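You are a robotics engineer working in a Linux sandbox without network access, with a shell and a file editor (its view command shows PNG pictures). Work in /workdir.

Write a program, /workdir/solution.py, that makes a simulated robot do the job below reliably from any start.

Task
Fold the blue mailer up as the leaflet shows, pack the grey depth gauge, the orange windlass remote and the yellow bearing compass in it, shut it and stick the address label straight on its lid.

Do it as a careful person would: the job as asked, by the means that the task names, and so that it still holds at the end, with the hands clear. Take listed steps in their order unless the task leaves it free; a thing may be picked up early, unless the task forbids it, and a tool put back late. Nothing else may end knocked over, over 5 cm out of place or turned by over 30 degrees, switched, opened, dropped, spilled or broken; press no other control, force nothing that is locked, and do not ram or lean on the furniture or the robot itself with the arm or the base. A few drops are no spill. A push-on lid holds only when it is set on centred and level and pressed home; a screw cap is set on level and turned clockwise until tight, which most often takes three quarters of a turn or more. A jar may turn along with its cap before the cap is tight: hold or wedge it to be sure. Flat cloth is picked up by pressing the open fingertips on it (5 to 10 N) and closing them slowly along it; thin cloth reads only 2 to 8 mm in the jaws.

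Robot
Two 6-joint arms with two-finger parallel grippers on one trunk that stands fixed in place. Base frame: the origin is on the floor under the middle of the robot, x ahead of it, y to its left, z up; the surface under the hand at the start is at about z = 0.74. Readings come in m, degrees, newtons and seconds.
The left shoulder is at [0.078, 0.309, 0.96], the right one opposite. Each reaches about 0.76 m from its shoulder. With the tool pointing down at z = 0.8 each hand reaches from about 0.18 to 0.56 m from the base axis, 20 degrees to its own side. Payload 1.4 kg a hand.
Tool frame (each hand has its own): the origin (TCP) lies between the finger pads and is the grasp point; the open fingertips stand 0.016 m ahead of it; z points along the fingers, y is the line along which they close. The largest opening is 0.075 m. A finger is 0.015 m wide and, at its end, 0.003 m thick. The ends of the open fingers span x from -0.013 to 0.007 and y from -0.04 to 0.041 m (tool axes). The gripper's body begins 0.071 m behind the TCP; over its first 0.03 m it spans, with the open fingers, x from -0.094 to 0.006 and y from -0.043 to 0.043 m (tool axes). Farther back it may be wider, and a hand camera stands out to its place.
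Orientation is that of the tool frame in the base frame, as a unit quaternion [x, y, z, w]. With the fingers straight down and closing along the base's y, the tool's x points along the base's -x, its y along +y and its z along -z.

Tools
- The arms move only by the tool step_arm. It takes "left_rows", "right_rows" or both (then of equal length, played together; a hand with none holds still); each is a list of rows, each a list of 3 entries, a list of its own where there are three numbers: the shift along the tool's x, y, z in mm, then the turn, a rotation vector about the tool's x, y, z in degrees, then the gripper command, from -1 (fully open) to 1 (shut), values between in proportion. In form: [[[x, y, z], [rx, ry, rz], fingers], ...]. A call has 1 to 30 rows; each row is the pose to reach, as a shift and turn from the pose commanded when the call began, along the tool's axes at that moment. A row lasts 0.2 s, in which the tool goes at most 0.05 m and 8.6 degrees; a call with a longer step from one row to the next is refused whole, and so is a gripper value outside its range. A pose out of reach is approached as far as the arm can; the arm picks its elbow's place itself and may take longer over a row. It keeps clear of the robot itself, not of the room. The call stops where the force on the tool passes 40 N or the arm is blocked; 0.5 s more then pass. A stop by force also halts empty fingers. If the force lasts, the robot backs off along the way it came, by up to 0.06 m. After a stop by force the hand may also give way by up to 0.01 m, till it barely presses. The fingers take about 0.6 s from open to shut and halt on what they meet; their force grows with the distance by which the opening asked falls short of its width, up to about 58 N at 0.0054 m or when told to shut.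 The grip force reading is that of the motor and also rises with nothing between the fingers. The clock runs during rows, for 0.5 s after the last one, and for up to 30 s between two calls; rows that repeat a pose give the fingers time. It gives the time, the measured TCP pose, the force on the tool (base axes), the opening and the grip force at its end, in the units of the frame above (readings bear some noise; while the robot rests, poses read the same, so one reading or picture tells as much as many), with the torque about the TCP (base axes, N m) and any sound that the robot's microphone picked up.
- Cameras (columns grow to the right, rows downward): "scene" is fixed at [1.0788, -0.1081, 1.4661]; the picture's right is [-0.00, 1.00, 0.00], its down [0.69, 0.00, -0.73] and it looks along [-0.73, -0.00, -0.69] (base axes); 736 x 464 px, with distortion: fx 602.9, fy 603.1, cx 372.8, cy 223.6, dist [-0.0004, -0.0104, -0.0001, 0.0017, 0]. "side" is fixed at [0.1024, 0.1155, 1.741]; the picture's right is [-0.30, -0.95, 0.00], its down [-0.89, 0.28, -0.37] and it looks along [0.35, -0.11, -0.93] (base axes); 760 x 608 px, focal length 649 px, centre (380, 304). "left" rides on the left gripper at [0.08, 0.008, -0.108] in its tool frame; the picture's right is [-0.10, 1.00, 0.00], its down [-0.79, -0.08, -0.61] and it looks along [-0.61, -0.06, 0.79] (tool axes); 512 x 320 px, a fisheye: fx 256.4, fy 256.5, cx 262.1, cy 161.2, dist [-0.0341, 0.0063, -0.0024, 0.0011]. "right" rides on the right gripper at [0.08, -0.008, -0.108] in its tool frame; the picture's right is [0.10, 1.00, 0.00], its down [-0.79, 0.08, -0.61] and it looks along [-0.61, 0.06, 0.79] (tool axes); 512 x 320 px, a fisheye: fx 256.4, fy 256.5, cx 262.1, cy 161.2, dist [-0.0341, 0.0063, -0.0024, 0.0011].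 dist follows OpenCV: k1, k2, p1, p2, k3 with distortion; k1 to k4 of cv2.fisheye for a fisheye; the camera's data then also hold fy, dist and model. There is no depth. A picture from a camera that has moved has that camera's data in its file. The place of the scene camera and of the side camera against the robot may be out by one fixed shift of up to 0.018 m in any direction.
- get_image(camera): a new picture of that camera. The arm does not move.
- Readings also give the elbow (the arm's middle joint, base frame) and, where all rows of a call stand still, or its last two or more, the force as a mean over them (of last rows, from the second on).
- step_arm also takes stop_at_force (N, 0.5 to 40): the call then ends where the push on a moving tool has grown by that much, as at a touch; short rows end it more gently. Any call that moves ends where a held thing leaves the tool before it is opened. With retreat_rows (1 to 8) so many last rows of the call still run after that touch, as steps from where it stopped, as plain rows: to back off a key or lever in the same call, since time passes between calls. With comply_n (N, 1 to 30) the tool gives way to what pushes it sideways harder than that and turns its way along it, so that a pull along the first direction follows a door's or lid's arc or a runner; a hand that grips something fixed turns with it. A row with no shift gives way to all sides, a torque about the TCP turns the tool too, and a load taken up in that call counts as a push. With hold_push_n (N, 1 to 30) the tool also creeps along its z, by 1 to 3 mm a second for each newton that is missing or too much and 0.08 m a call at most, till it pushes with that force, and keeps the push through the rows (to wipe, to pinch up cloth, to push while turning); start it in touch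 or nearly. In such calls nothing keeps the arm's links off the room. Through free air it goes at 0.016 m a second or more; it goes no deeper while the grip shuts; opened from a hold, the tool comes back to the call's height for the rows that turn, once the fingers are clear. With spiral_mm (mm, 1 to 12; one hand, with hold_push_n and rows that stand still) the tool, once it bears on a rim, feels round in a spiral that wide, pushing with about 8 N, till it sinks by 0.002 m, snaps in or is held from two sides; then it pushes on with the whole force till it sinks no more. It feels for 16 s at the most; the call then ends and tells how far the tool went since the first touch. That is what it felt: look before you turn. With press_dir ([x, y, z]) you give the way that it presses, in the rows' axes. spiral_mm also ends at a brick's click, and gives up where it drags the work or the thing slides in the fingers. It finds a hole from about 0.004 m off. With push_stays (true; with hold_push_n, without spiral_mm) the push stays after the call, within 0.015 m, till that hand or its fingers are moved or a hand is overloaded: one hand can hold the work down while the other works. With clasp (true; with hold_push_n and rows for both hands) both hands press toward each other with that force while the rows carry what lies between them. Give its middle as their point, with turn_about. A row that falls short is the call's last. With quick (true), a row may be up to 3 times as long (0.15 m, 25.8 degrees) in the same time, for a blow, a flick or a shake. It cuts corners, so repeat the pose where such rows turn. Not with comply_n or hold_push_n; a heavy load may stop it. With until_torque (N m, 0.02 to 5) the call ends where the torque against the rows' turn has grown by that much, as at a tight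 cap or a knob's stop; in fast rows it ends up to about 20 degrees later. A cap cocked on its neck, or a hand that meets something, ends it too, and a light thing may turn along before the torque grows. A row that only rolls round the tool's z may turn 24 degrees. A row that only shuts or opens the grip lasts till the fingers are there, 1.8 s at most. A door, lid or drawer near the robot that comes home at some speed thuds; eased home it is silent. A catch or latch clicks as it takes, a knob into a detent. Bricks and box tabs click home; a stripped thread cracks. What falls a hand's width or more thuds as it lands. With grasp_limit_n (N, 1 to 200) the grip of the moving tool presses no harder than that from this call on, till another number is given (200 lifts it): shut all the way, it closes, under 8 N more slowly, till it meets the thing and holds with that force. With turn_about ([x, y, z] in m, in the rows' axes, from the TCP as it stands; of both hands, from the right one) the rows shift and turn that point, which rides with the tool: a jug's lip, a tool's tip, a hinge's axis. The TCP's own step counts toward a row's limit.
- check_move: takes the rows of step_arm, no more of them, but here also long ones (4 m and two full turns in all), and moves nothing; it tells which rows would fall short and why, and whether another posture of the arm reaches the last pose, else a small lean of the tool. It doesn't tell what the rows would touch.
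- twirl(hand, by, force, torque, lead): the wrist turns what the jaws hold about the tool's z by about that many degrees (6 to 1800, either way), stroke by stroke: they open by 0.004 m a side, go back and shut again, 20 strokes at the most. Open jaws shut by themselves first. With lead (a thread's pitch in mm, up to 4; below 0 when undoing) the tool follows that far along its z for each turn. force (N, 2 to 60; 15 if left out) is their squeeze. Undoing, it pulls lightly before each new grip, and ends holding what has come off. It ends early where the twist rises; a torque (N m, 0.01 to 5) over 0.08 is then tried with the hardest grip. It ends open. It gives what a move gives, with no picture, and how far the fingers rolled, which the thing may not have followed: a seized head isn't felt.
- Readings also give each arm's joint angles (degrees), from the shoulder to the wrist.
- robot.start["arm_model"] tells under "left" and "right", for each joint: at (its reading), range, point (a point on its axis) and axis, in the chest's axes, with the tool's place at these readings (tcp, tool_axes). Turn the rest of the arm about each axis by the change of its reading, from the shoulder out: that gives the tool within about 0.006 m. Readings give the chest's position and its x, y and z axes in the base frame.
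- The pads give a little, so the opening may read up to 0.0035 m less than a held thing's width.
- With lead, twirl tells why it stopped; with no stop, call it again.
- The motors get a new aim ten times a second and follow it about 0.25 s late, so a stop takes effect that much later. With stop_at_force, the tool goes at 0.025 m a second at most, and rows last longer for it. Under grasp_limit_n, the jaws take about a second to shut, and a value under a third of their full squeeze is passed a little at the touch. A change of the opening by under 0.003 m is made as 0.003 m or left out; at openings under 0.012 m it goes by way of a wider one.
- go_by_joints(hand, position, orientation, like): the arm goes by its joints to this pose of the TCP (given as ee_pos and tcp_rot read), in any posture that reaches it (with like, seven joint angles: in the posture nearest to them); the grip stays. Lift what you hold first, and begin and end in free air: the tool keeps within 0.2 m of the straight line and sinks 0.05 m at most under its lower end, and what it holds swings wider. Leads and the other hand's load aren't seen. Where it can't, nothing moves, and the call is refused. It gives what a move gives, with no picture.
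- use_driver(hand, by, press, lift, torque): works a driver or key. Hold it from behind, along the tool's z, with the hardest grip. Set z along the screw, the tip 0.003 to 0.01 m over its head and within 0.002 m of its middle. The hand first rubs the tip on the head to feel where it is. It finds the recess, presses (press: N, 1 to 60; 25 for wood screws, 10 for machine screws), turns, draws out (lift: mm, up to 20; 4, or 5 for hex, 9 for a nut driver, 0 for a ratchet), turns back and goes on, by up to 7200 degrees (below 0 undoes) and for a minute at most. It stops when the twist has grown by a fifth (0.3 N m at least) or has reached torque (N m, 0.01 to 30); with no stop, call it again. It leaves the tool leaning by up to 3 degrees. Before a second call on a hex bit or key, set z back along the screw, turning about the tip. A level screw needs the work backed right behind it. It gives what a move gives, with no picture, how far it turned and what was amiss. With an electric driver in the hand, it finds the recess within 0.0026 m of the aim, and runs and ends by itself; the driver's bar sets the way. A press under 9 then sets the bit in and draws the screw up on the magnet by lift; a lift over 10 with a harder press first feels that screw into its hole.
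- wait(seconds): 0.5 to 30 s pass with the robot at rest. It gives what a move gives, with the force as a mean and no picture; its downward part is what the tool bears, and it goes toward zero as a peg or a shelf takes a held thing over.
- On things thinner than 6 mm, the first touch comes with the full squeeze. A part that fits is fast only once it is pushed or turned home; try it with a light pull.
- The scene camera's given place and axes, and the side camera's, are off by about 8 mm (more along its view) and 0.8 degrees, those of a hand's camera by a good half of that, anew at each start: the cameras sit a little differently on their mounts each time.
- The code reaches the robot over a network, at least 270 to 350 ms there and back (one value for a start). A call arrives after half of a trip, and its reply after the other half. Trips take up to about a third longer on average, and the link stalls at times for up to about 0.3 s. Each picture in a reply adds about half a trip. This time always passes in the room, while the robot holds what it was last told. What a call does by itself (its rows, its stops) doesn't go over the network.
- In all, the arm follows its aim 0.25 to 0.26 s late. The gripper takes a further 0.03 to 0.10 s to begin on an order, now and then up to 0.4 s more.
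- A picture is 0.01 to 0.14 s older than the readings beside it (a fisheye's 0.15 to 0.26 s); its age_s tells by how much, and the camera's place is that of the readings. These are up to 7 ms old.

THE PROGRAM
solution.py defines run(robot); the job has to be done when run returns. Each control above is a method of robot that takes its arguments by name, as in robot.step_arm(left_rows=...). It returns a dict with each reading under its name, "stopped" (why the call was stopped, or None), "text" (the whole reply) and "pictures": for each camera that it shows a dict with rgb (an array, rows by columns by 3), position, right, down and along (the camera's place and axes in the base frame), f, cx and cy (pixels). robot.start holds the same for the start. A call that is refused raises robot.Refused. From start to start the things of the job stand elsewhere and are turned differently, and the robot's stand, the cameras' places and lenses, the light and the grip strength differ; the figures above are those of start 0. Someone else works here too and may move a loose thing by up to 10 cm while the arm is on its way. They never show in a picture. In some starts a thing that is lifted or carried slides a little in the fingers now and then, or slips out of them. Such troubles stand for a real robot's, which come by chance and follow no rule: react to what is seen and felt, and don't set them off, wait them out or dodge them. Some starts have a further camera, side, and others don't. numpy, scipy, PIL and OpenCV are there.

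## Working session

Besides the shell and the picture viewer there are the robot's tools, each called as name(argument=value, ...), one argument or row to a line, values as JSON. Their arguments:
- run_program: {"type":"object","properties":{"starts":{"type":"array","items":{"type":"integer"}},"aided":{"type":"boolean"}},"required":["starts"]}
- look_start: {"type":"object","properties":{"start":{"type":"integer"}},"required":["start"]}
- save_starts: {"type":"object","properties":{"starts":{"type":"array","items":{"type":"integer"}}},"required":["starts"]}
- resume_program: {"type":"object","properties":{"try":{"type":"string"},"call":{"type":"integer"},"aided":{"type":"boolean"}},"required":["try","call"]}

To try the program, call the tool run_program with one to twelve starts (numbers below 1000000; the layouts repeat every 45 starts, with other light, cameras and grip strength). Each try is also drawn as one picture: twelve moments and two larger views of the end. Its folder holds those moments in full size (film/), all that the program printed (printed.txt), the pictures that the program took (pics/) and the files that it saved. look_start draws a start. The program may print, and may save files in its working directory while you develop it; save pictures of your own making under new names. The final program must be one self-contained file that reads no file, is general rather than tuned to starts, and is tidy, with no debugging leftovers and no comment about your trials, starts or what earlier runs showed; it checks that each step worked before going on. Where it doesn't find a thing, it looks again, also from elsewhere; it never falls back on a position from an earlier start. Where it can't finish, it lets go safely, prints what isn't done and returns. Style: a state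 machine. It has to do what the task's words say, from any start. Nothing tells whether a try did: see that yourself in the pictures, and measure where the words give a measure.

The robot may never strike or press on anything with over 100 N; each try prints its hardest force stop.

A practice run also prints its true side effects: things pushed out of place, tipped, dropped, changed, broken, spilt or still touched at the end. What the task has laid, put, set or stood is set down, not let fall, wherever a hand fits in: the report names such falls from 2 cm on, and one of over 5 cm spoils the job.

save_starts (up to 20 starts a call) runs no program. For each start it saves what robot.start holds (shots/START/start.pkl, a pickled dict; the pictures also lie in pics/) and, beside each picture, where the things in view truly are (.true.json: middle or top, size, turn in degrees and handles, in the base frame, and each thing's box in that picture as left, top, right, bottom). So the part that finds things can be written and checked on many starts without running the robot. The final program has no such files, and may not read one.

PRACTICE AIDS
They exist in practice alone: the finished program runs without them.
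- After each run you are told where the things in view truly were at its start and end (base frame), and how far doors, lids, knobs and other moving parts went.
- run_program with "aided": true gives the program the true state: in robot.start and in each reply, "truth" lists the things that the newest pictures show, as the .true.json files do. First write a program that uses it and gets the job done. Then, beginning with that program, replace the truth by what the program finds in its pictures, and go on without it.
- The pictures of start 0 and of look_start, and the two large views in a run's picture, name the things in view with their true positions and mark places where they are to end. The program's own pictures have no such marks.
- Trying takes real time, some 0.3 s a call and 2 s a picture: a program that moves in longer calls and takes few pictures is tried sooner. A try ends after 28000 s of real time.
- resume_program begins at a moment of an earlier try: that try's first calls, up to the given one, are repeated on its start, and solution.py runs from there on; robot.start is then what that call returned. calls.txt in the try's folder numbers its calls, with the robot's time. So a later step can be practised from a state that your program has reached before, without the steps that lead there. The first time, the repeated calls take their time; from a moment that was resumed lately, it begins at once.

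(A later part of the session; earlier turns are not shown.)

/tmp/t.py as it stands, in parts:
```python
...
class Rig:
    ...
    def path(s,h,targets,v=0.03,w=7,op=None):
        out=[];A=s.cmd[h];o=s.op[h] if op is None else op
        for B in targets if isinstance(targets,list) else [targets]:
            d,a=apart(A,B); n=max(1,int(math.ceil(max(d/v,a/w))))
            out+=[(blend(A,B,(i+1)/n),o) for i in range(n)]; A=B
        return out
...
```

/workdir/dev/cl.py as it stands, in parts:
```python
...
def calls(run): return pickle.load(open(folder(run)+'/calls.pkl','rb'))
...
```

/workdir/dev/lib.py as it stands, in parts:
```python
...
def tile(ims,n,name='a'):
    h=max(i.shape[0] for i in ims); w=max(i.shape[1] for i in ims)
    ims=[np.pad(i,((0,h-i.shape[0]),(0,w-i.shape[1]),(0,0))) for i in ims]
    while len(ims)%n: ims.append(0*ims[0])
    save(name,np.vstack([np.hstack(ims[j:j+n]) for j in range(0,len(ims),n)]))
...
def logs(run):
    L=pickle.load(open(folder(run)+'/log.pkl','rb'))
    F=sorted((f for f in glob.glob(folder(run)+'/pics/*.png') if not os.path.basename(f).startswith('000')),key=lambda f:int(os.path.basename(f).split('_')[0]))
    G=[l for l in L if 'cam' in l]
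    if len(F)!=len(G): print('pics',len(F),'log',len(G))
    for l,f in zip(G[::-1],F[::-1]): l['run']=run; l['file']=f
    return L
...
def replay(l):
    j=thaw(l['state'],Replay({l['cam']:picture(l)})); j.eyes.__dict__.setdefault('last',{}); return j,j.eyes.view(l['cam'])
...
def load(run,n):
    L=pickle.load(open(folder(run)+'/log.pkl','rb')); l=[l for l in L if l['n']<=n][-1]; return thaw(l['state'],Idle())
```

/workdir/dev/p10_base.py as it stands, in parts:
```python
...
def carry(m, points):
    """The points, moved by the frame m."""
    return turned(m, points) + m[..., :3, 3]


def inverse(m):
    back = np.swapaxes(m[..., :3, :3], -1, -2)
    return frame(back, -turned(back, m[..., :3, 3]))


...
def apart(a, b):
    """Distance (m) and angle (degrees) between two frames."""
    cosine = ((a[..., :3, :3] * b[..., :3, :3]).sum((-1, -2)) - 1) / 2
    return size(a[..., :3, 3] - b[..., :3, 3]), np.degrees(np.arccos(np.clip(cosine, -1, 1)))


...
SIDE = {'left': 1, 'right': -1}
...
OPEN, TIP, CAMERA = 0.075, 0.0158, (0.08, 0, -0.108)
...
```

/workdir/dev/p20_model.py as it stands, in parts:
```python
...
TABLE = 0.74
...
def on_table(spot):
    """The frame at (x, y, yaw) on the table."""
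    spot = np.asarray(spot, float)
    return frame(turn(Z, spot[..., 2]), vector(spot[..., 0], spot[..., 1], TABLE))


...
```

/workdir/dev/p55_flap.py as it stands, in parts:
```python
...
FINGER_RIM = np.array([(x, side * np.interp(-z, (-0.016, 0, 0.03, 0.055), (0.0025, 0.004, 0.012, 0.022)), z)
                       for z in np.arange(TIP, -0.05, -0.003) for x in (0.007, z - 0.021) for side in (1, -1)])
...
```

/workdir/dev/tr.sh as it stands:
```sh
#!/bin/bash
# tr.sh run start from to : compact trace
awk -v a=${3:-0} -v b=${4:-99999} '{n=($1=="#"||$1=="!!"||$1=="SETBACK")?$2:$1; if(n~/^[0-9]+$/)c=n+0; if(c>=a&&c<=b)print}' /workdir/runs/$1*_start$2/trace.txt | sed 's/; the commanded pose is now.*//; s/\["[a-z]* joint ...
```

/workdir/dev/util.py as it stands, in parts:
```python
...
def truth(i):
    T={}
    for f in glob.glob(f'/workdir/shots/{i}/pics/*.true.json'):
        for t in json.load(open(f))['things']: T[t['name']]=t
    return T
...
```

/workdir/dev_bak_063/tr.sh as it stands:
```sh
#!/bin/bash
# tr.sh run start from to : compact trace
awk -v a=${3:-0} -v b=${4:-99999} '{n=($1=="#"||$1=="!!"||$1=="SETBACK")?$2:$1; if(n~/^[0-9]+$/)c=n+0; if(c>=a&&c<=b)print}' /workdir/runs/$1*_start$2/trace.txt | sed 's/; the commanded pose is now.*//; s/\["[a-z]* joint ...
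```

```bash
cd /workdir/dev; for s in 12 20 24 25; do echo "== $s"; awk '/fetch an item/{f=1} /fold the lid flaps/{f=0} f' ../runs/072_start$s/trace.txt | grep -E "grip|grasp|SETBACK|!!|sight|lay the" | cut -c1-190; done
```

```text
== 12
   667 sight gauge True 0.90 (0.632 0.176 86) [0.633, 0.177, 0.758] yaw -94 tilt 0
   669 sight remote True 0.82 (0.540 0.177 92) [0.543, 0.179, 0.758] yaw -87 tilt 0
   673 sight remote True 0.78 (0.539 0.182 92) [0.543, 0.179, 0.758] yaw -87 tilt 0
   678 grasp l 42.5
# 679 lay the item t1460 cpu200 | fr=88 Ltop=83 Linner=96 Rtop=81 Rinner=99
   688 grip True 0.57 [4.7 0.3] 1.0 expected [ 0.367 -0.046  0.831] -1 [0.371, -0.047, 0.844] yaw -177 tilt 1
   693 sight remote True 0.73 (0.363 -0.048 1) [0.367, -0.047, 0.752] yaw -179 tilt 0
   695 sight compass True 0.92 (0.454 0.179 0) [0.458, 0.181, 0.758] yaw -91 tilt 0
   701 sight compass True 0.85 (0.464 0.180 0) [0.458, 0.181, 0.758] yaw -91 tilt 0
   706 grasp l 54.6
# 707 lay the item t1514 cpu203 | Ltop=83 Linner=96 Rtop=81 Rinner=99
   716 grip True 0.54 [-10.5   0.3] 0.0 expected [ 0.37  -0.101  0.838] -21 [0.366, -0.096, 0.846] yaw -95 tilt 9
   721 sight compass True 0.76 (0.370 -0.101 -21) [0.377, -0.1, 0.752] yaw -96 tilt 0
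   723 sight gauge True 0.73 (0.630 0.174 85) [0.633, 0.177, 0.758] yaw -94 tilt 0
   729 sight gauge True 0.71 (0.631 0.176 85) [0.633, 0.177, 0.758] yaw -94 tilt 0
   734 sight gauge True 0.93 (0.597 0.178 89) [0.597, 0.18, 0.758] yaw -90 tilt 0
   740 sight gauge True 0.97 (0.593 0.182 89) [0.597, 0.18, 0.758] yaw -90 tilt 0
   745 sight gauge True 0.81 (0.561 0.178 101) [0.56, 0.177, 0.758] yaw -79 tilt 0
   751 sight gauge True 1.00 (0.556 0.177 101) [0.56, 0.177, 0.758] yaw -79 tilt 0
   755 sight gauge True 0.95 (0.560 0.217 91) [0.563, 0.216, 0.758] yaw -89 tilt 0
   760 sight gauge True 0.66 (0.560 0.221 91) [0.563, 0.216, 0.758] yaw -89 tilt 0
   766 grasp l 55.0
# 767 lay the item t1652 cpu220 | Ltop=83 Linner=96 lid=-2 Rtop=81 Rinner=99
   777 grip True 0.50 [6.4 1. ] 0.9 expected [0.376 0.005 0.837] -1 [0.375, 0.003, 0.849] yaw -172 tilt 12
   782 sight gauge True 0.48 (0.372 -0.005 4) [0.374, 0.0, 0.752] yaw -175 tilt 0
== 20
   604 sight gauge True 0.96 (0.584 0.170 85) [0.589, 0.168, 0.758] yaw -95 tilt 0
   606 sight remote True 0.80 (0.494 0.174 92) [0.499, 0.171, 0.758] yaw -88 tilt 0
   612 sight remote True 0.77 (0.493 0.176 92) [0.499, 0.171, 0.758] yaw -88 tilt 0
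   615 grasp l 44.8
# 616 lay the item t1332 cpu221 | Rtop=80 Rinner=99 lid=-2 Ltop=82 Linner=97
   623 grip True 0.32 [3.8 1. ] 1.0 expected [ 0.377 -0.171  0.835] -7 [0.376, -0.173, 0.848] yaw -179 tilt 4
   628 sight remote True 0.82 (0.380 -0.174 -0) [0.382, -0.172, 0.752] yaw 179 tilt 0
   630 sight compass True 0.94 (0.409 0.177 0) [0.414, 0.174, 0.758] yaw -92 tilt 0
   636 sight compass True 0.88 (0.413 0.180 0) [0.414, 0.174, 0.758] yaw -92 tilt 0
   640 grasp l 54.9
# 641 lay the item t1381 cpu224 | Rtop=80 Rinner=99 lid=-2 Ltop=82 Linner=97
   648 grip True 0.47 [-12.6   0.2] 0.0 expected [ 0.371 -0.223  0.837] 151 [0.371, -0.221, 0.849] yaw -165 tilt 9
   653 sight compass True 0.57 (0.366 -0.223 152) [0.366, -0.221, 0.752] yaw -165 tilt 0
   655 sight gauge True 0.99 (0.585 0.173 85) [0.589, 0.168, 0.758] yaw -95 tilt 0
   660 sight gauge True 0.76 (0.583 0.172 85) [0.589, 0.168, 0.758] yaw -95 tilt 0
   667 sight gauge True 0.81 (0.557 0.176 86) [0.561, 0.171, 0.758] yaw -93 tilt 0
   671 sight gauge True 0.72 (0.557 0.178 86) [0.561, 0.171, 0.758] yaw -93 tilt 0
   674 grasp l 56.3
# 675 lay the item t1448 cpu233 | Rtop=80 Rinner=99 Ltop=82 Linner=97
   684 grip True 0.47 [1.2 1. ] 1.0 expected [ 0.389 -0.119  0.838] -7 [0.388, -0.123, 0.848] yaw -176 tilt 11
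   689 sight gauge True 0.59 (0.396 -0.127 -4) [0.397, -0.123, 0.761] yaw 180 tilt 23
== 24
   751 sight gauge True 0.81 (0.510 0.134 86) [0.513, 0.13, 0.758] yaw -94 tilt 0
   758 sight gauge True 0.77 (0.510 0.139 87) [0.513, 0.13, 0.758] yaw -94 tilt 0
   764 grasp l 53.2
# 765 lay the item t1573 cpu183 | fr=88 Rtop=81 Rinner=98 Ltop=86 Linner=94
   773 grip True 0.69 [-0.1  1. ] 1.0 expected [ 0.381 -0.028  0.837] -3 [0.378, -0.032, 0.847] yaw -178 tilt 9
   778 sight gauge True 0.62 (0.380 -0.025 -1) [0.382, -0.027, 0.752] yaw -180 tilt 0
   780 sight remote True 0.67 (0.420 0.135 94) [0.423, 0.131, 0.758] yaw -87 tilt 0
   782 sight compass True 0.73 (0.334 0.136 0) [0.338, 0.132, 0.758] yaw -91 tilt 0
   786 sight compass True 0.54 (0.340 0.139 0) [0.338, 0.132, 0.758] yaw -91 tilt 0
   792 grasp l 55.1
# 793 lay the item t1633 cpu190 | Rtop=81 Rinner=98 Ltop=86 Linner=94
   801 grip True 0.57 [1.5 1. ] -0.0 expected [ 0.37  -0.134  0.837] -21 [0.367, -0.13, 0.846] yaw -154 tilt 10
   806 sight compass True 0.78 (0.369 -0.131 -20) [0.373, -0.13, 0.752] yaw -155 tilt 0
   808 sight remote True 0.71 (0.420 0.133 93) [0.423, 0.131, 0.758] yaw -87 tilt 0
   815 sight remote True 0.54 (0.421 0.136 95) [0.423, 0.131, 0.758] yaw -87 tilt 0
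   820 sight remote True 0.66 (0.420 0.161 94) [0.423, 0.147, 0.758] yaw -86 tilt 0
   824 sight remote True 0.64 (0.420 0.151 94) [0.423, 0.147, 0.758] yaw -86 tilt 0
   827 grasp l 41.8
# 828 lay the item t1708 cpu202 | Rtop=81 Rinner=98 Ltop=86 Linner=94
  !! 829 stopped in row 12 (left hand): the held thing left the tool; the commanded pose is now the measured one ["left joints allow a turn about the tool's z of: [200.0, -40.0]", 'stops so 
  SETBACK 829 stopped in row 12 (left hand): the held thing left the tool; the commanded pose is now the measured one lay_item/arrive/travel/move/play
# 835 lay the item t1717 cpu204 | Rtop=81 Rinner=98 Ltop=86 Linner=94
   839 sight remote True 0.46 (0.344 0.074 157) [0.359, 0.048, 0.797] yaw -126 tilt 50
   845 sight remote True 0.45 (0.408 0.025 133) [0.359, 0.048, 0.797] yaw -126 tilt 50
  SETBACK 845 the orange windlass remote is not where it was fetch_item/approach
   855 sight remote True 0.54 (0.333 0.041 39) [0.359, 0.048, 0.797] yaw -126 tilt 50
   864 grasp l 0.0
  SETBACK 864 the fingers hold nothing fetch_item/prepare/slide/slide/grasp/grasp
   874 sight remote True 0.78 (0.351 0.038 89) [0.354, 0.045, 0.757] yaw -91 tilt 9
   879 sight remote False 0.22  [0.354, 0.045, 0.757] yaw -91 tilt 9
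   882 sight remote True 0.84 (0.352 0.040 89) [0.354, 0.045, 0.757] yaw -91 tilt 9
   892 grasp l 41.8
# 893 lay the item t1834 cpu225 | Rtop=81 Rinner=98 Ltop=86 Linner=94
   904 grip True 0.36 [9.1 0.8] 0.9 expected [ 0.381 -0.111  0.835] -178 [0.374, -0.117, 0.85] yaw 3 tilt 9
   909 sight remote True 0.52 (0.379 -0.114 -178) [0.379, -0.113, 0.752] yaw 1 tilt 0
== 25
   700 sight gauge True 0.63 (0.528 0.103 78) [0.524, 0.101, 0.758] yaw -99 tilt 0
   702 sight remote True 0.91 (0.437 0.109 87) [0.435, 0.11, 0.758] yaw -92 tilt 0
   704 sight compass True 0.91 (0.355 0.120 0) [0.35, 0.119, 0.758] yaw -96 tilt 0
   707 sight compass True 0.60 (0.355 0.120 0) [0.35, 0.119, 0.758] yaw -96 tilt 0
   711 grasp l 54.7
# 712 lay the item t1445 cpu253 | Rtop=80 Linner=94 Ltop=85 Rinner=99
   720 grip True 0.32 [12.  -0.8] 0.0 expected [ 0.38  -0.148  0.837] -18 [0.378, -0.149, 0.851] yaw -159 tilt 10
  !! 721 stopped in row 11 (left hand): the force on the tool passed its limit at 40 N (the readings are from after the stop); the commanded pose is now the measured one ["left joints allow 
  SETBACK 721 stopped in row 11 (left hand): the force on the tool passed its limit at 40 N (the readings are from after the stop); the commanded pose is now the measured one lay_item/move/p
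# 729 lay the item t1465 cpu254 | Rtop=80 Linner=94 Ltop=85 Rinner=99
   739 grip True 0.46 [4.  0.9] 0.0 expected [ 0.381 -0.149  0.837] -18 [0.377, -0.144, 0.848] yaw -158 tilt 9
   744 sight compass True 0.62 (0.375 -0.147 -18) [0.371, -0.145, 0.752] yaw -158 tilt 0
   747 sight gauge True 0.81 (0.527 0.103 80) [0.524, 0.101, 0.758] yaw -99 tilt 0
   754 sight gauge True 0.84 (0.527 0.101 80) [0.524, 0.101, 0.758] yaw -99 tilt 0
   759 sight gauge True 0.52 (0.538 0.136 77) [0.532, 0.128, 0.758] yaw -103 tilt 0
   765 sight gauge True 0.74 (0.536 0.131 76) [0.532, 0.128, 0.758] yaw -103 tilt 0
   769 grasp l 54.7
# 770 lay the item t1546 cpu262 | Rtop=81 Linner=94 Ltop=85 Rinner=99
   778 grip True 0.44 [-1.   0.8] 1.0 expected [ 0.382 -0.043  0.838] 2 [0.377, -0.044, 0.848] yaw -169 tilt 11
   783 sight gauge True 0.59 (0.383 -0.044 9) [0.38, -0.043, 0.752] yaw -170 tilt 0
   785 sight remote True 0.88 (0.440 0.112 88) [0.435, 0.11, 0.758] yaw -92 tilt 0
   789 sight remote True 0.73 (0.439 0.110 89) [0.435, 0.11, 0.758] yaw -92 tilt 0
   796 sight remote True 0.96 (0.496 0.108 90) [0.493, 0.107, 0.758] yaw -90 tilt 0
   803 sight remote True 0.62 (0.496 0.108 92) [0.493, 0.107, 0.758] yaw -90 tilt 0
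   809 sight remote True 0.64 (0.498 0.137 88) [0.493, 0.12, 0.758] yaw -92 tilt 0
   815 sight remote True 0.53 (0.496 0.127 87) [0.493, 0.12, 0.758] yaw -92 tilt 0
   821 grasp l 43.5
# 822 lay the item t1657 cpu277 | Rtop=81 Linner=94 Ltop=85 Rinner=99
   832 grip False 0.26 [-0.1 -0.1] 0.7 expected [ 0.377 -0.094  0.831] 2 [0.368, -0.094, 0.843] yaw -171 tilt 1
   837 sight remote True 0.47 (0.373 -0.097 6) [0.369, -0.095, 0.752] yaw -172 tilt 0
```

```bash
cd /workdir/dev; export OMP_NUM_THREADS=1 OPENBLAS_NUM_THREADS=1; cat t88.py; python3 t88.py 072; grep -n "^def push" -A38 p55_flap.py; grep -n "TABLE_FRICTION =" *.py | head -2
```

```text
from lib import *
import sys
for run in sorted(glob.glob('/workdir/runs/%s_start*'%sys.argv[1])):
    C=pickle.load(open(run+'/calls.pkl','rb'))
    for k,c in enumerate(C):
        if c['stopped'] and ('left the tool' not in c['stopped'] or len(sys.argv)>2):
            h='left' if 'left hand' in c['stopped'] else 'right'; a=C[k-1]['arms'][h]
            print(os.path.basename(run),c['n'],c['stopped'][:60],c['stack'][1:5],c['line'],c['args'],'before F',a['force'].round(),'op %.1f'%(1000*a['opening']),'->%.1f'%(1000*c['arms'][h]['opening']))
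072_start12 333 stopped in row 4 (right hand): the force on the tool passed  ['move', 'push_over', 'fold_front', 'drive'] [2412] {} before F [-0.  0.  0.] op 0.0 ->0.0
072_start13 195 stopped in row 16 (right hand): the arm was blocked; the com ['move', 'pinch', 'crease_flaps', 'drive'] [2393] {'grasp_limit_n': 8} before F [-0. -2. 18.] op 64.4 ->55.4
072_start13 290 stopped in row 6 (right hand): the force on the tool passed  ['move', 'pinch', 'fold_front', 'drive'] [2390] {} before F [ 1.  0. -1.] op 74.9 ->74.9
072_start16 172 stopped in row 3 (right hand): the force on the tool passed  ['move', 'push_over', 'crease_flaps', 'drive'] [2412] {} before F [-1. -0.  2.] op 0.0 ->0.0
072_start20 176 stopped in row 2 (left hand): the force on the tool passed i ['move', 'bear', 'push_over', 'crease_flaps'] [2413] {} before F [-7. 17. 16.] op 0.0 ->0.0
072_start21 618 stopped in row 3 (right hand): the force on the tool passed  ['move', 'raise_side', 'lock_walls', 'drive'] [2472] {} before F [-0.  0. -1.] op 0.0 ->0.0
072_start24 95 stopped in row 3 (left hand): the force on the tool passed i ['move', 'push_over', 'crease_flaps', 'drive'] [2412] {} before F [-0.  1.  1.] op 0.0 ->0.0
072_start24 123 stopped in row 3 (left hand): the force on the tool passed i ['move', 'push_over', 'crease_flaps', 'drive'] [2412] {} before F [0. 0. 1.] op 0.0 ->0.0
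072_start24 152 stopped in row 3 (left hand): the force on the tool passed i ['move', 'push_over', 'crease_flaps', 'drive'] [2412] {} before F [ 0.  1. -1.] op 0.0 ->0.0
072_start25 721 stopped in row 11 (left hand): the force on the tool passed  ['move', 'lay_item', 'drive', 'run'] [2862] {} before F [ 0.  1. -1.] op 54.7 ->54.7
072_start33 466 stopped in row 3 (left hand): the force on the tool passed i ['move', 'raise_side', 'lock_walls', 'drive'] [2472] {} before F [ 0. -0. -0.] op 0.3 ->0.3
168:def push(states, name, crease, along, depth, *angles):
169-    """Folds a crease through the states, the shut fingers behind a flap; angles are those of the tool at the start and end.
170-
171-    A flap that leads another crease curls up by itself unless the fingers come under it at a shallow slope.
172-    The front wall grows stiffer toward the end, where it bends its flat ears back against the side walls.
173-    """
174-    begin, end, touch, margins, ramps = np.array(angles[:3]), np.array(angles[3:]), [name], [], []
175-    folds = [state.folds[crease] for state in states]
176-
177-    def step(state, clear=0.0, effort=0.0):
178-        share = (state.folds[crease] - folds[0]) / (max(folds) - folds[0])
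179-        rotation = states[0].place[:3, :3] @ leaning(*(begin + share * (end - begin)))
180-        pose, contact, margin, ramp = bearing(Flap(state, name), rotation, along, depth, clear)
181-        margins.append(margin), ramps.append(ramp[..., 2])
182-        return Step(pose, 0, effort * crease_force(state, name, crease, contact), contact, state, touch)
183-
184-    enter, leave = step(states[0], 0.006), step(states[-1], 0.008)
185-    fold = [step(state, 0, min(1, (angle - folds[0]) / 28) + (name == 'front') * max(0, angle - 135) / 7)
186-            for state, angle in zip(states[:-1], folds)]
187-    ease = [step(state, 0, (state.folds[crease] - folds[-1]) / (max(folds) - folds[-1]))
188-            for state in states[-3::-1] if state.folds[crease] > folds[-1]]
189-    shallow = (ramps[0] + 0.92) / 0.16 if name != crease else 2
190-    return Manoeuvre(
191-        margins=[np.min(margins, 0), shallow], liking=-(abs(end - begin).sum(0) / 300) ** 2,
192-        hover=[Step(backed_off(enter.pose, depth + 0.014), 0, card=states[0], touch=touch)], enter=[enter], fold=fold,
193-        leave=ease + [leave, Step(backed_off(leave.pose, depth + 0.016), 0, card=states[-1], touch=touch)])
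194-
195-
196-def wall_parts(side):
197-    return [side + part for part in (' outer', ' top', ' inner')]
198-
199-
200-def ears_of(side):
201-    return [side + ' front ear', side + ' back ear']
202-
203-
204-def roll(mailer, side, along, lean, tilt):
205-    """Rolls a raised side wall over the ears and squeezes it shut; one finger leads it and the other backs it.
206-
p55_flap.py:8:CREASE_MOMENTS, TABLE_FRICTION = (0.6, 1.1), 0.6
```

```bash
cd /workdir/dev; export OMP_NUM_THREADS=1 OPENBLAS_NUM_THREADS=1; grep -n "^def bearing" -A32 p55_flap.py; cat > t91.py <<'EOF'
from lib import *
import sys
for run in sorted(glob.glob('/workdir/runs/07[12]_start*')):
    C=pickle.load(open(run+'/calls.pkl','rb'))
    for k,c in enumerate(C):
        if c['tool']=='step_arm' and c['stack'][1]=='move' and c['stack'][2] in('push_over','raise_side') and C[k-1]['stack'][2] not in('push_over','raise_side') and ('settle' in C[k-1]['stack'] or 'arrive' in C[k-1]['stack']):
            h=[h for h in SIDE if c['rows'][h]][0]; a=c['arms'][h]; b=C[k-1]['arms'][h]
            low=lambda p:1000*(carry(p,FINGER_RIM)[:,2].min()-TABLE)
            if c['stopped'] or np.random.rand()<.1: print(os.path.basename(run)[1:3],os.path.basename(run)[9:],c['n'],'STOP' if c['stopped'] else '    ',c['stack'][3][:9],h[0],'rows',c['rows'][h],'from %.0f to %.1f (meant %.1f)'%(low(b['pose']),low(a['pose']),low(a['meant'])),'went %.0f'%(1000*apart(a['pose'],b['pose'])[0]),'z',a['pose'][:3,2].round(2),'y',a['pose'][:3,1].round(1),'F',a['force'].round(),'q',a['reading'].round())
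EOF
python3 t91.py
```

```text
138:def bearing(flap, rotation, along, depth, clear=0.0):
139-    """The pose in which the shut fingers bear on a flap's edge or outer face, where they touch, a margin, and the
140-    way that their side runs there. They reach past the edge by depth, or as far as the table lets them."""
141-    local = flap.axes.T @ rotation
142-    past = local[..., 2, 2] < 0
143-    down = unit(vector(np.where(past, local[..., 0, 2], -1), 0, local[..., 2, 2] * past))
144-    away = vector(np.maximum(-down[..., 2], 1e-3), 0, np.minimum(down[..., 0], -0.05))
145-    rim = (FINGER_RIM - (0, 0, TIP)) @ np.swapaxes(local, -1, -2)
146-
147-    def touching(reach):
148-        tip = vector(flap.length, flap.run * along, 0) + scaled(down, reach)
149-        points = rim + tip[..., None, :]
150-        needed = np.minimum((-CARD / 2 - points[..., 2]) / away[..., 2:], (flap.length - points[..., 0]) / away[..., :1]).max(-1)
151-        return tip + scaled(away, needed + clear), needed
152-
153-    (short, _), (tip, needed) = touching(depth - 0.008), touching(depth)
154-    ramp = turned(flap.axes, unit(tip - short))
155-    sunk = TABLE - 0.001 - carry(flap.frame, tip)[..., 2] - (rim @ flap.axes[2]).min(-1)
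156-    pose = frame(position=scaled(ramp, np.maximum(sunk, 0) / np.minimum(ramp[..., 2], -0.3))) @ flap.frame @ tool_at(local, tip)
157-    contact = flap.point(along, flap.length - depth * np.clip(local[..., 2, 2] * 4, 0, 1))
158-    return pose, contact, np.minimum((-away[..., 2] - 0.3) / 0.35, (0.02 - needed) / 0.008), ramp
159-
160-
161-def crease_force(state, name, crease, contact):
162-    """The force at a point of a panel that just bends a crease."""
163-    flap, root = Flap(state, name), Flap(state, crease)
164-    lever = (contact - root.frame[:3, 3]) @ flap.axes[:, 0]
165-    return scaled(flap.axes[:, 2], root.moment / np.maximum(lever, 0.02))
166-
167-
168-def push(states, name, crease, along, depth, *angles):
169-    """Folds a crease through the states, the shut fingers behind a flap; angles are those of the tool at the start and end.
170-
71 11 170 STOP crease_fl r rows 3 from 24 to 3.4 (meant -1.1) went 29 z [ 0.59  0.35 -0.73] y [0.1 0.8 0.5] F [-1.  0. -1.] q [  6.  29.  56. -33.  17.  30.]
71 11 353      fold_fron l rows 3 from 30 to 3.9 (meant 4.9) went 34 z [ 0.05 -0.6  -0.8 ] y [1.  0.  0.1] F [0. 1. 1.] q [-43.  15.  65. -19. -25.  42.]
71 13 106      crease_fl l rows 3 from 25 to 3.3 (meant -1.1) went 29 z [ 0.18 -0.62 -0.76] y [-0.3  0.7 -0.6] F [-1.  2.  1.] q [-30.  52.   6.  -3. -27. -54.]
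71 13 563      lock_wall r rows 3 from 19 to -0.5 (meant -1.0) went 30 z [ 0.32  0.72 -0.62] y [0.  0.6 0.8] F [-2. -1.  2.] q [-36.  61. -11.  55.  49. -33.]
71 20 170      crease_fl l rows 3 from 26 to 1.1 (meant -1.1) went 31 z [ 0.42 -0.51 -0.75] y [ 0.1  0.8 -0.5] F [-3.  4.  5.] q [-29.  30.  52. -35. -14. -32.]
71 31 513      lock_wall r rows 3 from 21 to -2.0 (meant -1.0) went 33 z [-0.08  0.72 -0.69] y [-0.3  0.6  0.7] F [ 2. -2.  2.] q [-12.  63. -17.  62.  44. -34.]
71 36 124      crease_fl r rows 3 from 24 to 0.6 (meant -1.0) went 35 z [ 0.59  0.35 -0.73] y [0.1 0.9 0.5] F [-1.  0.  1.] q [-24.  45.  14.  -0.  35.  -2.]
71 40 192      crease_fl r rows 3 from 22 to -0.6 (meant -1.0) went 32 z [ 0.64  0.27 -0.72] y [-0.1  1.   0.2] F [-1. -0.  2.] q [-11.  23.  63. -36.  24.  -3.]
71 6 375 STOP fold_fron l rows 3 from 22 to 2.2 (meant -1.0) went 29 z [ 0.13 -0.63 -0.76] y [1.  0.1 0.1] F [-0.  1.  1.] q [-49.  19.  64. -32. -17.  25.]
72 12 333 STOP fold_fron r rows 4 from 33 to 0.7 (meant -1.0) went 34 z [ 0.24  0.25 -0.94] y [-1.   0.  -0.2] F [-0. -0.  1.] q [ 28.   7.  71.  -8.   8. -64.]
72 12 507      lock_wall l rows 3 from 21 to 1.8 (meant -1.0) went 29 z [-0.05 -0.72 -0.69] y [ 0.3  0.6 -0.7] F [-4.  0.  1.] q [-14.  75. -44.  47. -45.   1.]
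72 16 172 STOP crease_fl r rows 3 from 23 to 1.9 (meant -1.1) went 31 z [ 0.62  0.36 -0.7 ] y [-0.3  0.9  0.2] F [ 0. -1.  1.] q [ 13.  26.  61. -41.  14.  -0.]
72 20 545      lock_wall r rows 3 from 26 to 3.2 (meant 1.9) went 31 z [ 0.31  0.56 -0.77] y [0.9 0.2 0.5] F [-0.  1. -0.] q [-47.  44.  25.  36.  35.  18.]
72 21 401      fold_fron l rows 3 from 57 to 27.8 (meant 29.7) went 33 z [ 0.06 -0.44 -0.89] y [ 1.  -0.2  0.2] F [-1.  0. -0.] q [-52.  21.  40.   6. -14.  57.]
72 21 618 STOP lock_wall r rows 3 from 27 to 3.3 (meant -1.0) went 27 z [ 0.16  0.47 -0.87] y [ 1.  -0.3  0. ] F [-1. -1. -0.] q [-34.  26.  59.  10.  30.  72.]
72 24 95 STOP crease_fl l rows 3 from 26 to 5.7 (meant -1.1) went 25 z [ 0.08 -0.47 -0.88] y [-0.4  0.8 -0.5] F [-0. -1.  0.] q [-37.  34.  36.  -4. -19. -69.]
72 24 123 STOP crease_fl l rows 3 from 21 to 6.1 (meant -1.1) went 28 z [ 0.01 -0.71 -0.71] y [ 0.4 -0.6  0.6] F [-0.  1. -0.] q [-47.  30.  54. -33. -29.  91.]
72 24 152 STOP crease_fl l rows 3 from 20 to 6.2 (meant -1.1) went 24 z [ 0.13 -0.69 -0.71] y [ 0.4 -0.6  0.7] F [0. 0. 0.] q [-48.  32.  56. -40. -22.  93.]
72 24 178      crease_fl l rows 3 from 23 to 1.3 (meant -1.1) went 31 z [ 0.1  -0.72 -0.69] y [ 0.4 -0.6  0.7] F [0. 2. 3.] q [-47.  34.  56. -44. -25.  94.]
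72 25 122      crease_fl l rows 3 from 26 to -0.2 (meant -1.0) went 34 z [-0.07 -0.66 -0.75] y [ 0.   0.7 -0.7] F [-1. -0. -1.] q [-35.  60. -12.  19. -35. -41.]
72 25 621      lock_wall r rows 3 from 23 to 1.4 (meant -1.0) went 31 z [ 0.08  0.64 -0.76] y [ 0.4 -0.7 -0.6] F [-0.  0.  0.] q [-59.  52.  10.  63.  22.  93.]
72 33 115      crease_fl l rows 3 from 21 to 2.4 (meant -1.0) went 30 z [ 0.34 -0.56 -0.76] y [-0.2  0.8 -0.6] F [-1.  1.  1.] q [-34.  45.  20. -16. -18. -56.]
72 33 466 STOP lock_wall l rows 3 from 23 to 2.6 (meant -1.0) went 29 z [ 0.16 -0.71 -0.69] y [ 0.   0.7 -0.7] F [-0. -0.  1.] q [-22.  38.  41. -23. -39. -37.]
```

```bash
cd /workdir/dev; export OMP_NUM_THREADS=1 OPENBLAS_NUM_THREADS=1; cat > t92.py <<'EOF'
from lib import *
import sys
for run in sorted(glob.glob('/workdir/runs/07[12]_start*')):
    C=pickle.load(open(run+'/calls.pkl','rb')); L=logs(os.path.basename(run)); out=[]
    for k,c in enumerate(C):
        if c['tool']=='step_arm' and c['stack'][1:3]==['move','lay_item']:
            h=[h for h in SIDE if c['rows'][h]][0]; a=c['arms'][h]
            if a['load'].any():
                l=[l for l in L if l['n']>c['n']][0]; st=[l for l in L if l['n']<c['n']][-1]['state']; name=st['item']
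                T=[t for l in L if c['n']<l['n']<c['n']+12 for t in l['truth'] or [] if t['name']==name]
                M=[t for l in L if l['n']<c['n']+12 for t in l['truth'] or [] if t['name']=='blue mailer'][-1]
                d=1000*(carry(a['pose'],(0,0,TIP))-carry(a['meant'],(0,0,TIP)))
                p=1000*carry(inverse(on_table((*M['centre'][:2],M['yaw']+90))),T[0]['centre']) if T else np.zeros(3)
                out.append('%s dz%.0f F%.0f (%.0f %.0f %.0f y%.0f)'%(name.split()[-1][0],d[2],a['force'][2],*p,(T[0]['yaw']-M['yaw'])%180-90 if T and 'compass' not in name else 0))
    print(os.path.basename(run)[1:3],os.path.basename(run)[9:],' | '.join(out))
EOF
python3 t92.py
```

```text
71 11 c dz-1 F4 (2 -52 12 y0) | r dz-3 F1 (4 0 12 y1) | g dz0 F4 (8 53 12 y-1)
71 12 r dz-1 F3 (0 -2 12 y3) | c dz1 F3 (-6 -54 12 y0) | g dz14 F8 (15 52 12 y8)
71 13 c dz-2 F2 (2 -53 12 y0) | r dz4 F10 (10 -1 12 y0)
71 2 g dz-3 F0 (7 52 12 y0) | c dz-1 F2 (-5 -53 12 y0) | r dz-2 F0 (1 -1 12 y1)
71 20 r dz-3 F1 (2 0 12 y6) | c dz2 F1 (1 -51 12 y0) | g dz13 F7 (7 49 12 y3)
71 23 g dz-2 F3 (11 53 12 y5) | r dz-2 F2 (7 -1 12 y3) | c dz1 F3 (10 -58 12 y0)
71 31 c dz1 F4 (0 -55 12 y0) | r dz3 F9 (9 -3 12 y1) | g dz1 F3 (7 49 12 y2)
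71 33 
71 36 c dz-5 F1 (-1 -50 12 y0) | r dz-0 F1 (8 1 12 y-1) | g dz13 F6 (6 50 12 y0)
71 4 c dz1 F4 (3 -58 12 y0) | r dz0 F3 (5 0 12 y4) | g dz11 F6 (11 46 12 y0)
71 40 g dz1 F4 (8 51 12 y3) | c dz-4 F-0 (-1 -57 12 y0) | r dz2 F2 (10 -3 12 y0)
71 6 g dz1 F2 (10 51 12 y-4) | r dz-4 F2 (-5 0 12 y1) | c dz1 F2 (-2 -58 12 y0)
72 12 r dz-4 F3 (-6 -1 12 y1) | c dz-1 F2 (2 -55 12 y0) | g dz13 F9 (-1 45 12 y5)
72 13 c dz-2 F2 (9 -53 12 y0) | r dz1 F4 (4 1 12 y4)
72 15 r dz-3 F2 (1 4 12 y4) | c dz0 F3 (9 -53 12 y0) | g dz-3 F4 (-8 53 12 y2)
72 16 g dz-1 F3 (9 52 12 y-1) | r dz-2 F0 (-1 -1 12 y-4) | c dz6 F2 (-4 -54 12 y0)
72 18 g dz-4 F0 (2 50 12 y1) | c dz2 F5 (4 -55 12 y0) | r dz-2 F1 (4 -1 12 y0)
72 20 r dz-4 F2 (4 -1 12 y6) | c dz5 F1 (-7 -52 12 y0) | g dz13 F4 (12 49 21 y7)
72 21 g dz-2 F2 (6 48 12 y0) | r dz-0 F2 (3 -1 12 y3) | c dz2 F3 (1 -58 12 y0)
72 22 g dz2 F3 (11 50 12 y-1) | r dz-2 F2 (0 1 12 y1) | c dz3 F2 (-7 -54 12 y0)
72 24 g dz-3 F0 (8 54 12 y3) | c dz-5 F5 (4 -51 12 y0) | r dz-2 F4 (-0 -2 12 y-1)
72 25 c dz-3 F0 (2 -49 16 y0) | c dz-3 F1 (-3 -51 12 y0) | g dz-1 F2 (10 51 12 y8) | r dz11 F6 (-3 -1 12 y6)
72 27 c dz-4 F1 (-4 -53 12 y0) | r dz-2 F2 (-2 -2 12 y1) | g dz1 F4 (14 52 12 y-5)
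72 33 c dz-3 F4 (-6 -51 12 y0) | r dz-4 F3 (2 -3 12 y1) | g dz-2 F1 (2 51 12 y-5)
```

```bash
cd /workdir/dev; export OMP_NUM_THREADS=1 OPENBLAS_NUM_THREADS=1; W=170 ./tr.sh 072 13 880 885 | head -24; python3 - <<'EOF'
from lib import *
for i in (10,11,24):
    T=truth(i)
    for n,t in T.items():
        if 'mailer' not in n: print(i,n,{k:v for k,v in t.items() if k in('centre','size','yaw')})
L=logs('072_start13'); 
ims=[replay(l)[1].rgb for l in L if 875<l['n']<906 and l['cam']!='right']
print([(l['n'],l['cam']) for l in L if 875<l['n']<906 and l['cam']!='right'])
tile([cv2.resize(i,(600,378)) for i in ims[:1]+ims[2:3]+ims[-3:-2]+ims[-1:]],2)
EOF
```

```text
 880 look rs q0.69 (0.372 -0.115 -0) | 
# 880 lay the item t1733 cpu267 | Ltop=81 Linner=98 Rtop=84 Rinner=96
# 880 fetch an item t1733 cpu267 | Ltop=81 Linner=98 Rtop=84 Rinner=96
 884 sight gauge True 0.74 (0.608 0.193 23) [0.61, 0.19, 0.758] yaw 21 tilt 0
 choose -1.2 l [0.987, 0.631, 18.0, 8.0] [ 0. 2. 2. -1.2 2. 2. 2. ] 0s
 choose -0.6 l [-0.014, -36.236, 1.0, 19.534, 7.294, -1.468, -43.542] [ 1.2 1.6 2. -0.6 2. -0.6 1.9] 1s
 rake -3.9 [0] [0.015, 0.0, 1.0, 0.831, 10.495, -0.755] [ 2.1 2. 2. -3.8 2. 2. 2.4 -3.2 0.1 -3.9 0. -3.9 0. -3.9 0. ]
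 rake -5.9 [90] [0.015, 0.0, 0.552, 0.69, 9.457, 8.0] [ 2. 2. 2. -5.8 2. 2. 2.5 -4.2 -0. -5.9 -0.2 -5.9 -0.2 -5.9 -0.2]
 rake 0.9 [180] [0.109, 0.0, 0.801, 0.78, -1.101, -0.001] [6.5 2. 2. 0.9 2. 2. 2.8 1.5 0.9 1.5 1.7 1.5 1.7 1.5 1.7]
 rake 0.9 [270] [0.049, 0.0, 0.525, 0.455, -0.263, 0.005] [1.7 2. 2. 0.9 2. 2. 2.9 1.5 1. 1.5 1.7 1.5 1.7 1.5 1.7]
 rake -5.4 [180.0, 0.109, 0.03] [-0.568, -1.472, -7.724, -27.736] [-1.2 2. 2. -5.4 2. 2. ]
 rake -0.8 [180.0, 0.109, 0.0] [-1.0, -16.991, -11.257, -30.123] [ 0.1 2. 2. -0.8 2. 2. ]
 rake -8.6 [270.0, 0.049, 0.03] [-0.686, -7.4, 3.14, -16.261] [-1.8 2. 2. -8.6 2. 2. ]
 rake -3.0 [270.0, 0.049, 0.0] [0.475, 81.384, -3.706, -44.721] [ 5.8 2. 2. -3. 2. 2. ]
 rake -3.9 [0] [0.015, -0.082, -1.0, 0.058, -12.0, 0.103] [ 1.6 2. 2. 0.9 2. 2. 2.4 -3.2 0.1 -3.9 0. 1.5 1.3 1.5 1.9]
 rake -5.9 [90] [0.015, 0.148, -0.406, 0.802, -11.516, -0.025] [ 5.1 2. 2. 0.9 2. 2. 2.4 -4.2 -0. -5.9 -0.2 1.5 0.7 1.5 1.1]
 rake 0.9 [180] [0.108, 0.004, 1.0, 0.546, -2.547, -0.004] [6.4 2. 2. 0.9 2. 2. 2.8 1.5 0.9 1.5 1.7 1.5 1.7 1.5 1.8]
 rake 0.9 [270] [0.048, 0.0, 0.734, 0.521, -0.079, -0.04] [1.6 2. 2. 0.9 2. 2. 2.9 1.5 1. 1.5 1.7 1.5 1.7 1.5 1.7]
 rake -4.4 [180.0, 0.108, 0.03] [-0.105, 3.199, -8.0, -34.962] [-0.1 2. 2. -4.4 2. 2. ]
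 rake -0.8 [180.0, 0.108, 0.0] [-0.904, -17.699, -10.233, -29.813] [ 0.2 2. 2. -0.8 2. 2. ]
 rake -9.2 [270.0, 0.048, 0.03] [0.407, 2.163, -3.493, -2.548] [-1.8 2. 2. -9.2 2. 2. ]
 rake -3.0 [270.0, 0.048, 0.0] [0.597, 81.762, -3.768, -45.0] [ 5.8 2. 2. -3. 2. 2. ]
 choose -0.2 l [-0.015, -45.0, 0.491, 23.587, 4.439, 7.966, -81.912] [ 2.4 0.9 2. -0.2 1.9 0.2 1.5] 2s
 station 0.0 (0.391 -0.080 18) l 1s
10 grey depth gauge {'centre': [0.614, 0.238, 0.758], 'size': [0.075, 0.052, 0.018], 'yaw': -93.0}
10 orange windlass remote {'centre': [0.524, 0.238, 0.758], 'size': [0.1, 0.042, 0.018], 'yaw': -86.0}
10 yellow bearing compass {'centre': [0.439, 0.238, 0.758], 'size': [0.056, 0.056, 0.019], 'yaw': -90.0}
10 address label {'centre': [0.502, -0.347, 0.815], 'size': [0.07, 0.09, 0.0], 'yaw': -108.0}
10 label feeder {'centre': [0.539, -0.358, 0.777], 'size': [0.12, 0.118, 0.075], 'yaw': -108.0}
10 teal crew t-shirt {'centre': [0.622, 0.456, 0.774]}
10 instrument board {'centre': [0.529, 0.238, 0.744], 'size': [0.16, 0.28, 0.009], 'yaw': -90.0}
10 white washing basket {'centre': [0.63, 0.448, 0.77], 'size': [0.29, 0.216, 0.06], 'yaw': 0.0}
11 grey depth gauge {'centre': [0.694, 0.277, 0.758], 'size': [0.075, 0.052, 0.018], 'yaw': -89.0}
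11 orange windlass remote {'centre': [0.605, 0.27, 0.758], 'size': [0.1, 0.042, 0.018], 'yaw': -82.0}
11 yellow bearing compass {'centre': [0.52, 0.264, 0.758], 'size': [0.056, 0.056, 0.019], 'yaw': -86.0}
11 address label {'centre': [0.476, -0.333, 0.815], 'size': [0.07, 0.09, 0.0], 'yaw': -68.0}
11 label feeder {'centre': [0.511, -0.318, 0.777], 'size': [0.12, 0.118, 0.075], 'yaw': -68.0}
11 teal crew t-shirt {'centre': [0.572, 0.506, 0.774]}
11 white washing basket {'centre': [0.58, 0.498, 0.77], 'size': [0.29, 0.216, 0.06], 'yaw': 0.0}
24 grey depth gauge {'centre': [0.513, 0.13, 0.758], 'size': [0.075, 0.052, 0.018], 'yaw': -94.0}
24 orange windlass remote {'centre': [0.423, 0.131, 0.758], 'size': [0.1, 0.042, 0.018], 'yaw': -87.0}
24 yellow bearing compass {'centre': [0.338, 0.132, 0.758], 'size': [0.056, 0.056, 0.019], 'yaw': -91.0}
24 address label {'centre': [0.394, -0.533, 0.815], 'size': [0.07, 0.09, 0.0], 'yaw': -85.0}
24 teal crew t-shirt {'centre': [0.522, 0.356, 0.774]}
24 white washing basket {'centre': [0.53, 0.348, 0.77], 'size': [0.29, 0.216, 0.06], 'yaw': 0.0}
[(878, 'scene'), (880, 'scene'), (884, 'left'), (889, 'scene'), (897, 'scene'), (900, 'left'), (901, 'scene'), (902, 'left'), (903, 'scene'), (905, 'left')]
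```

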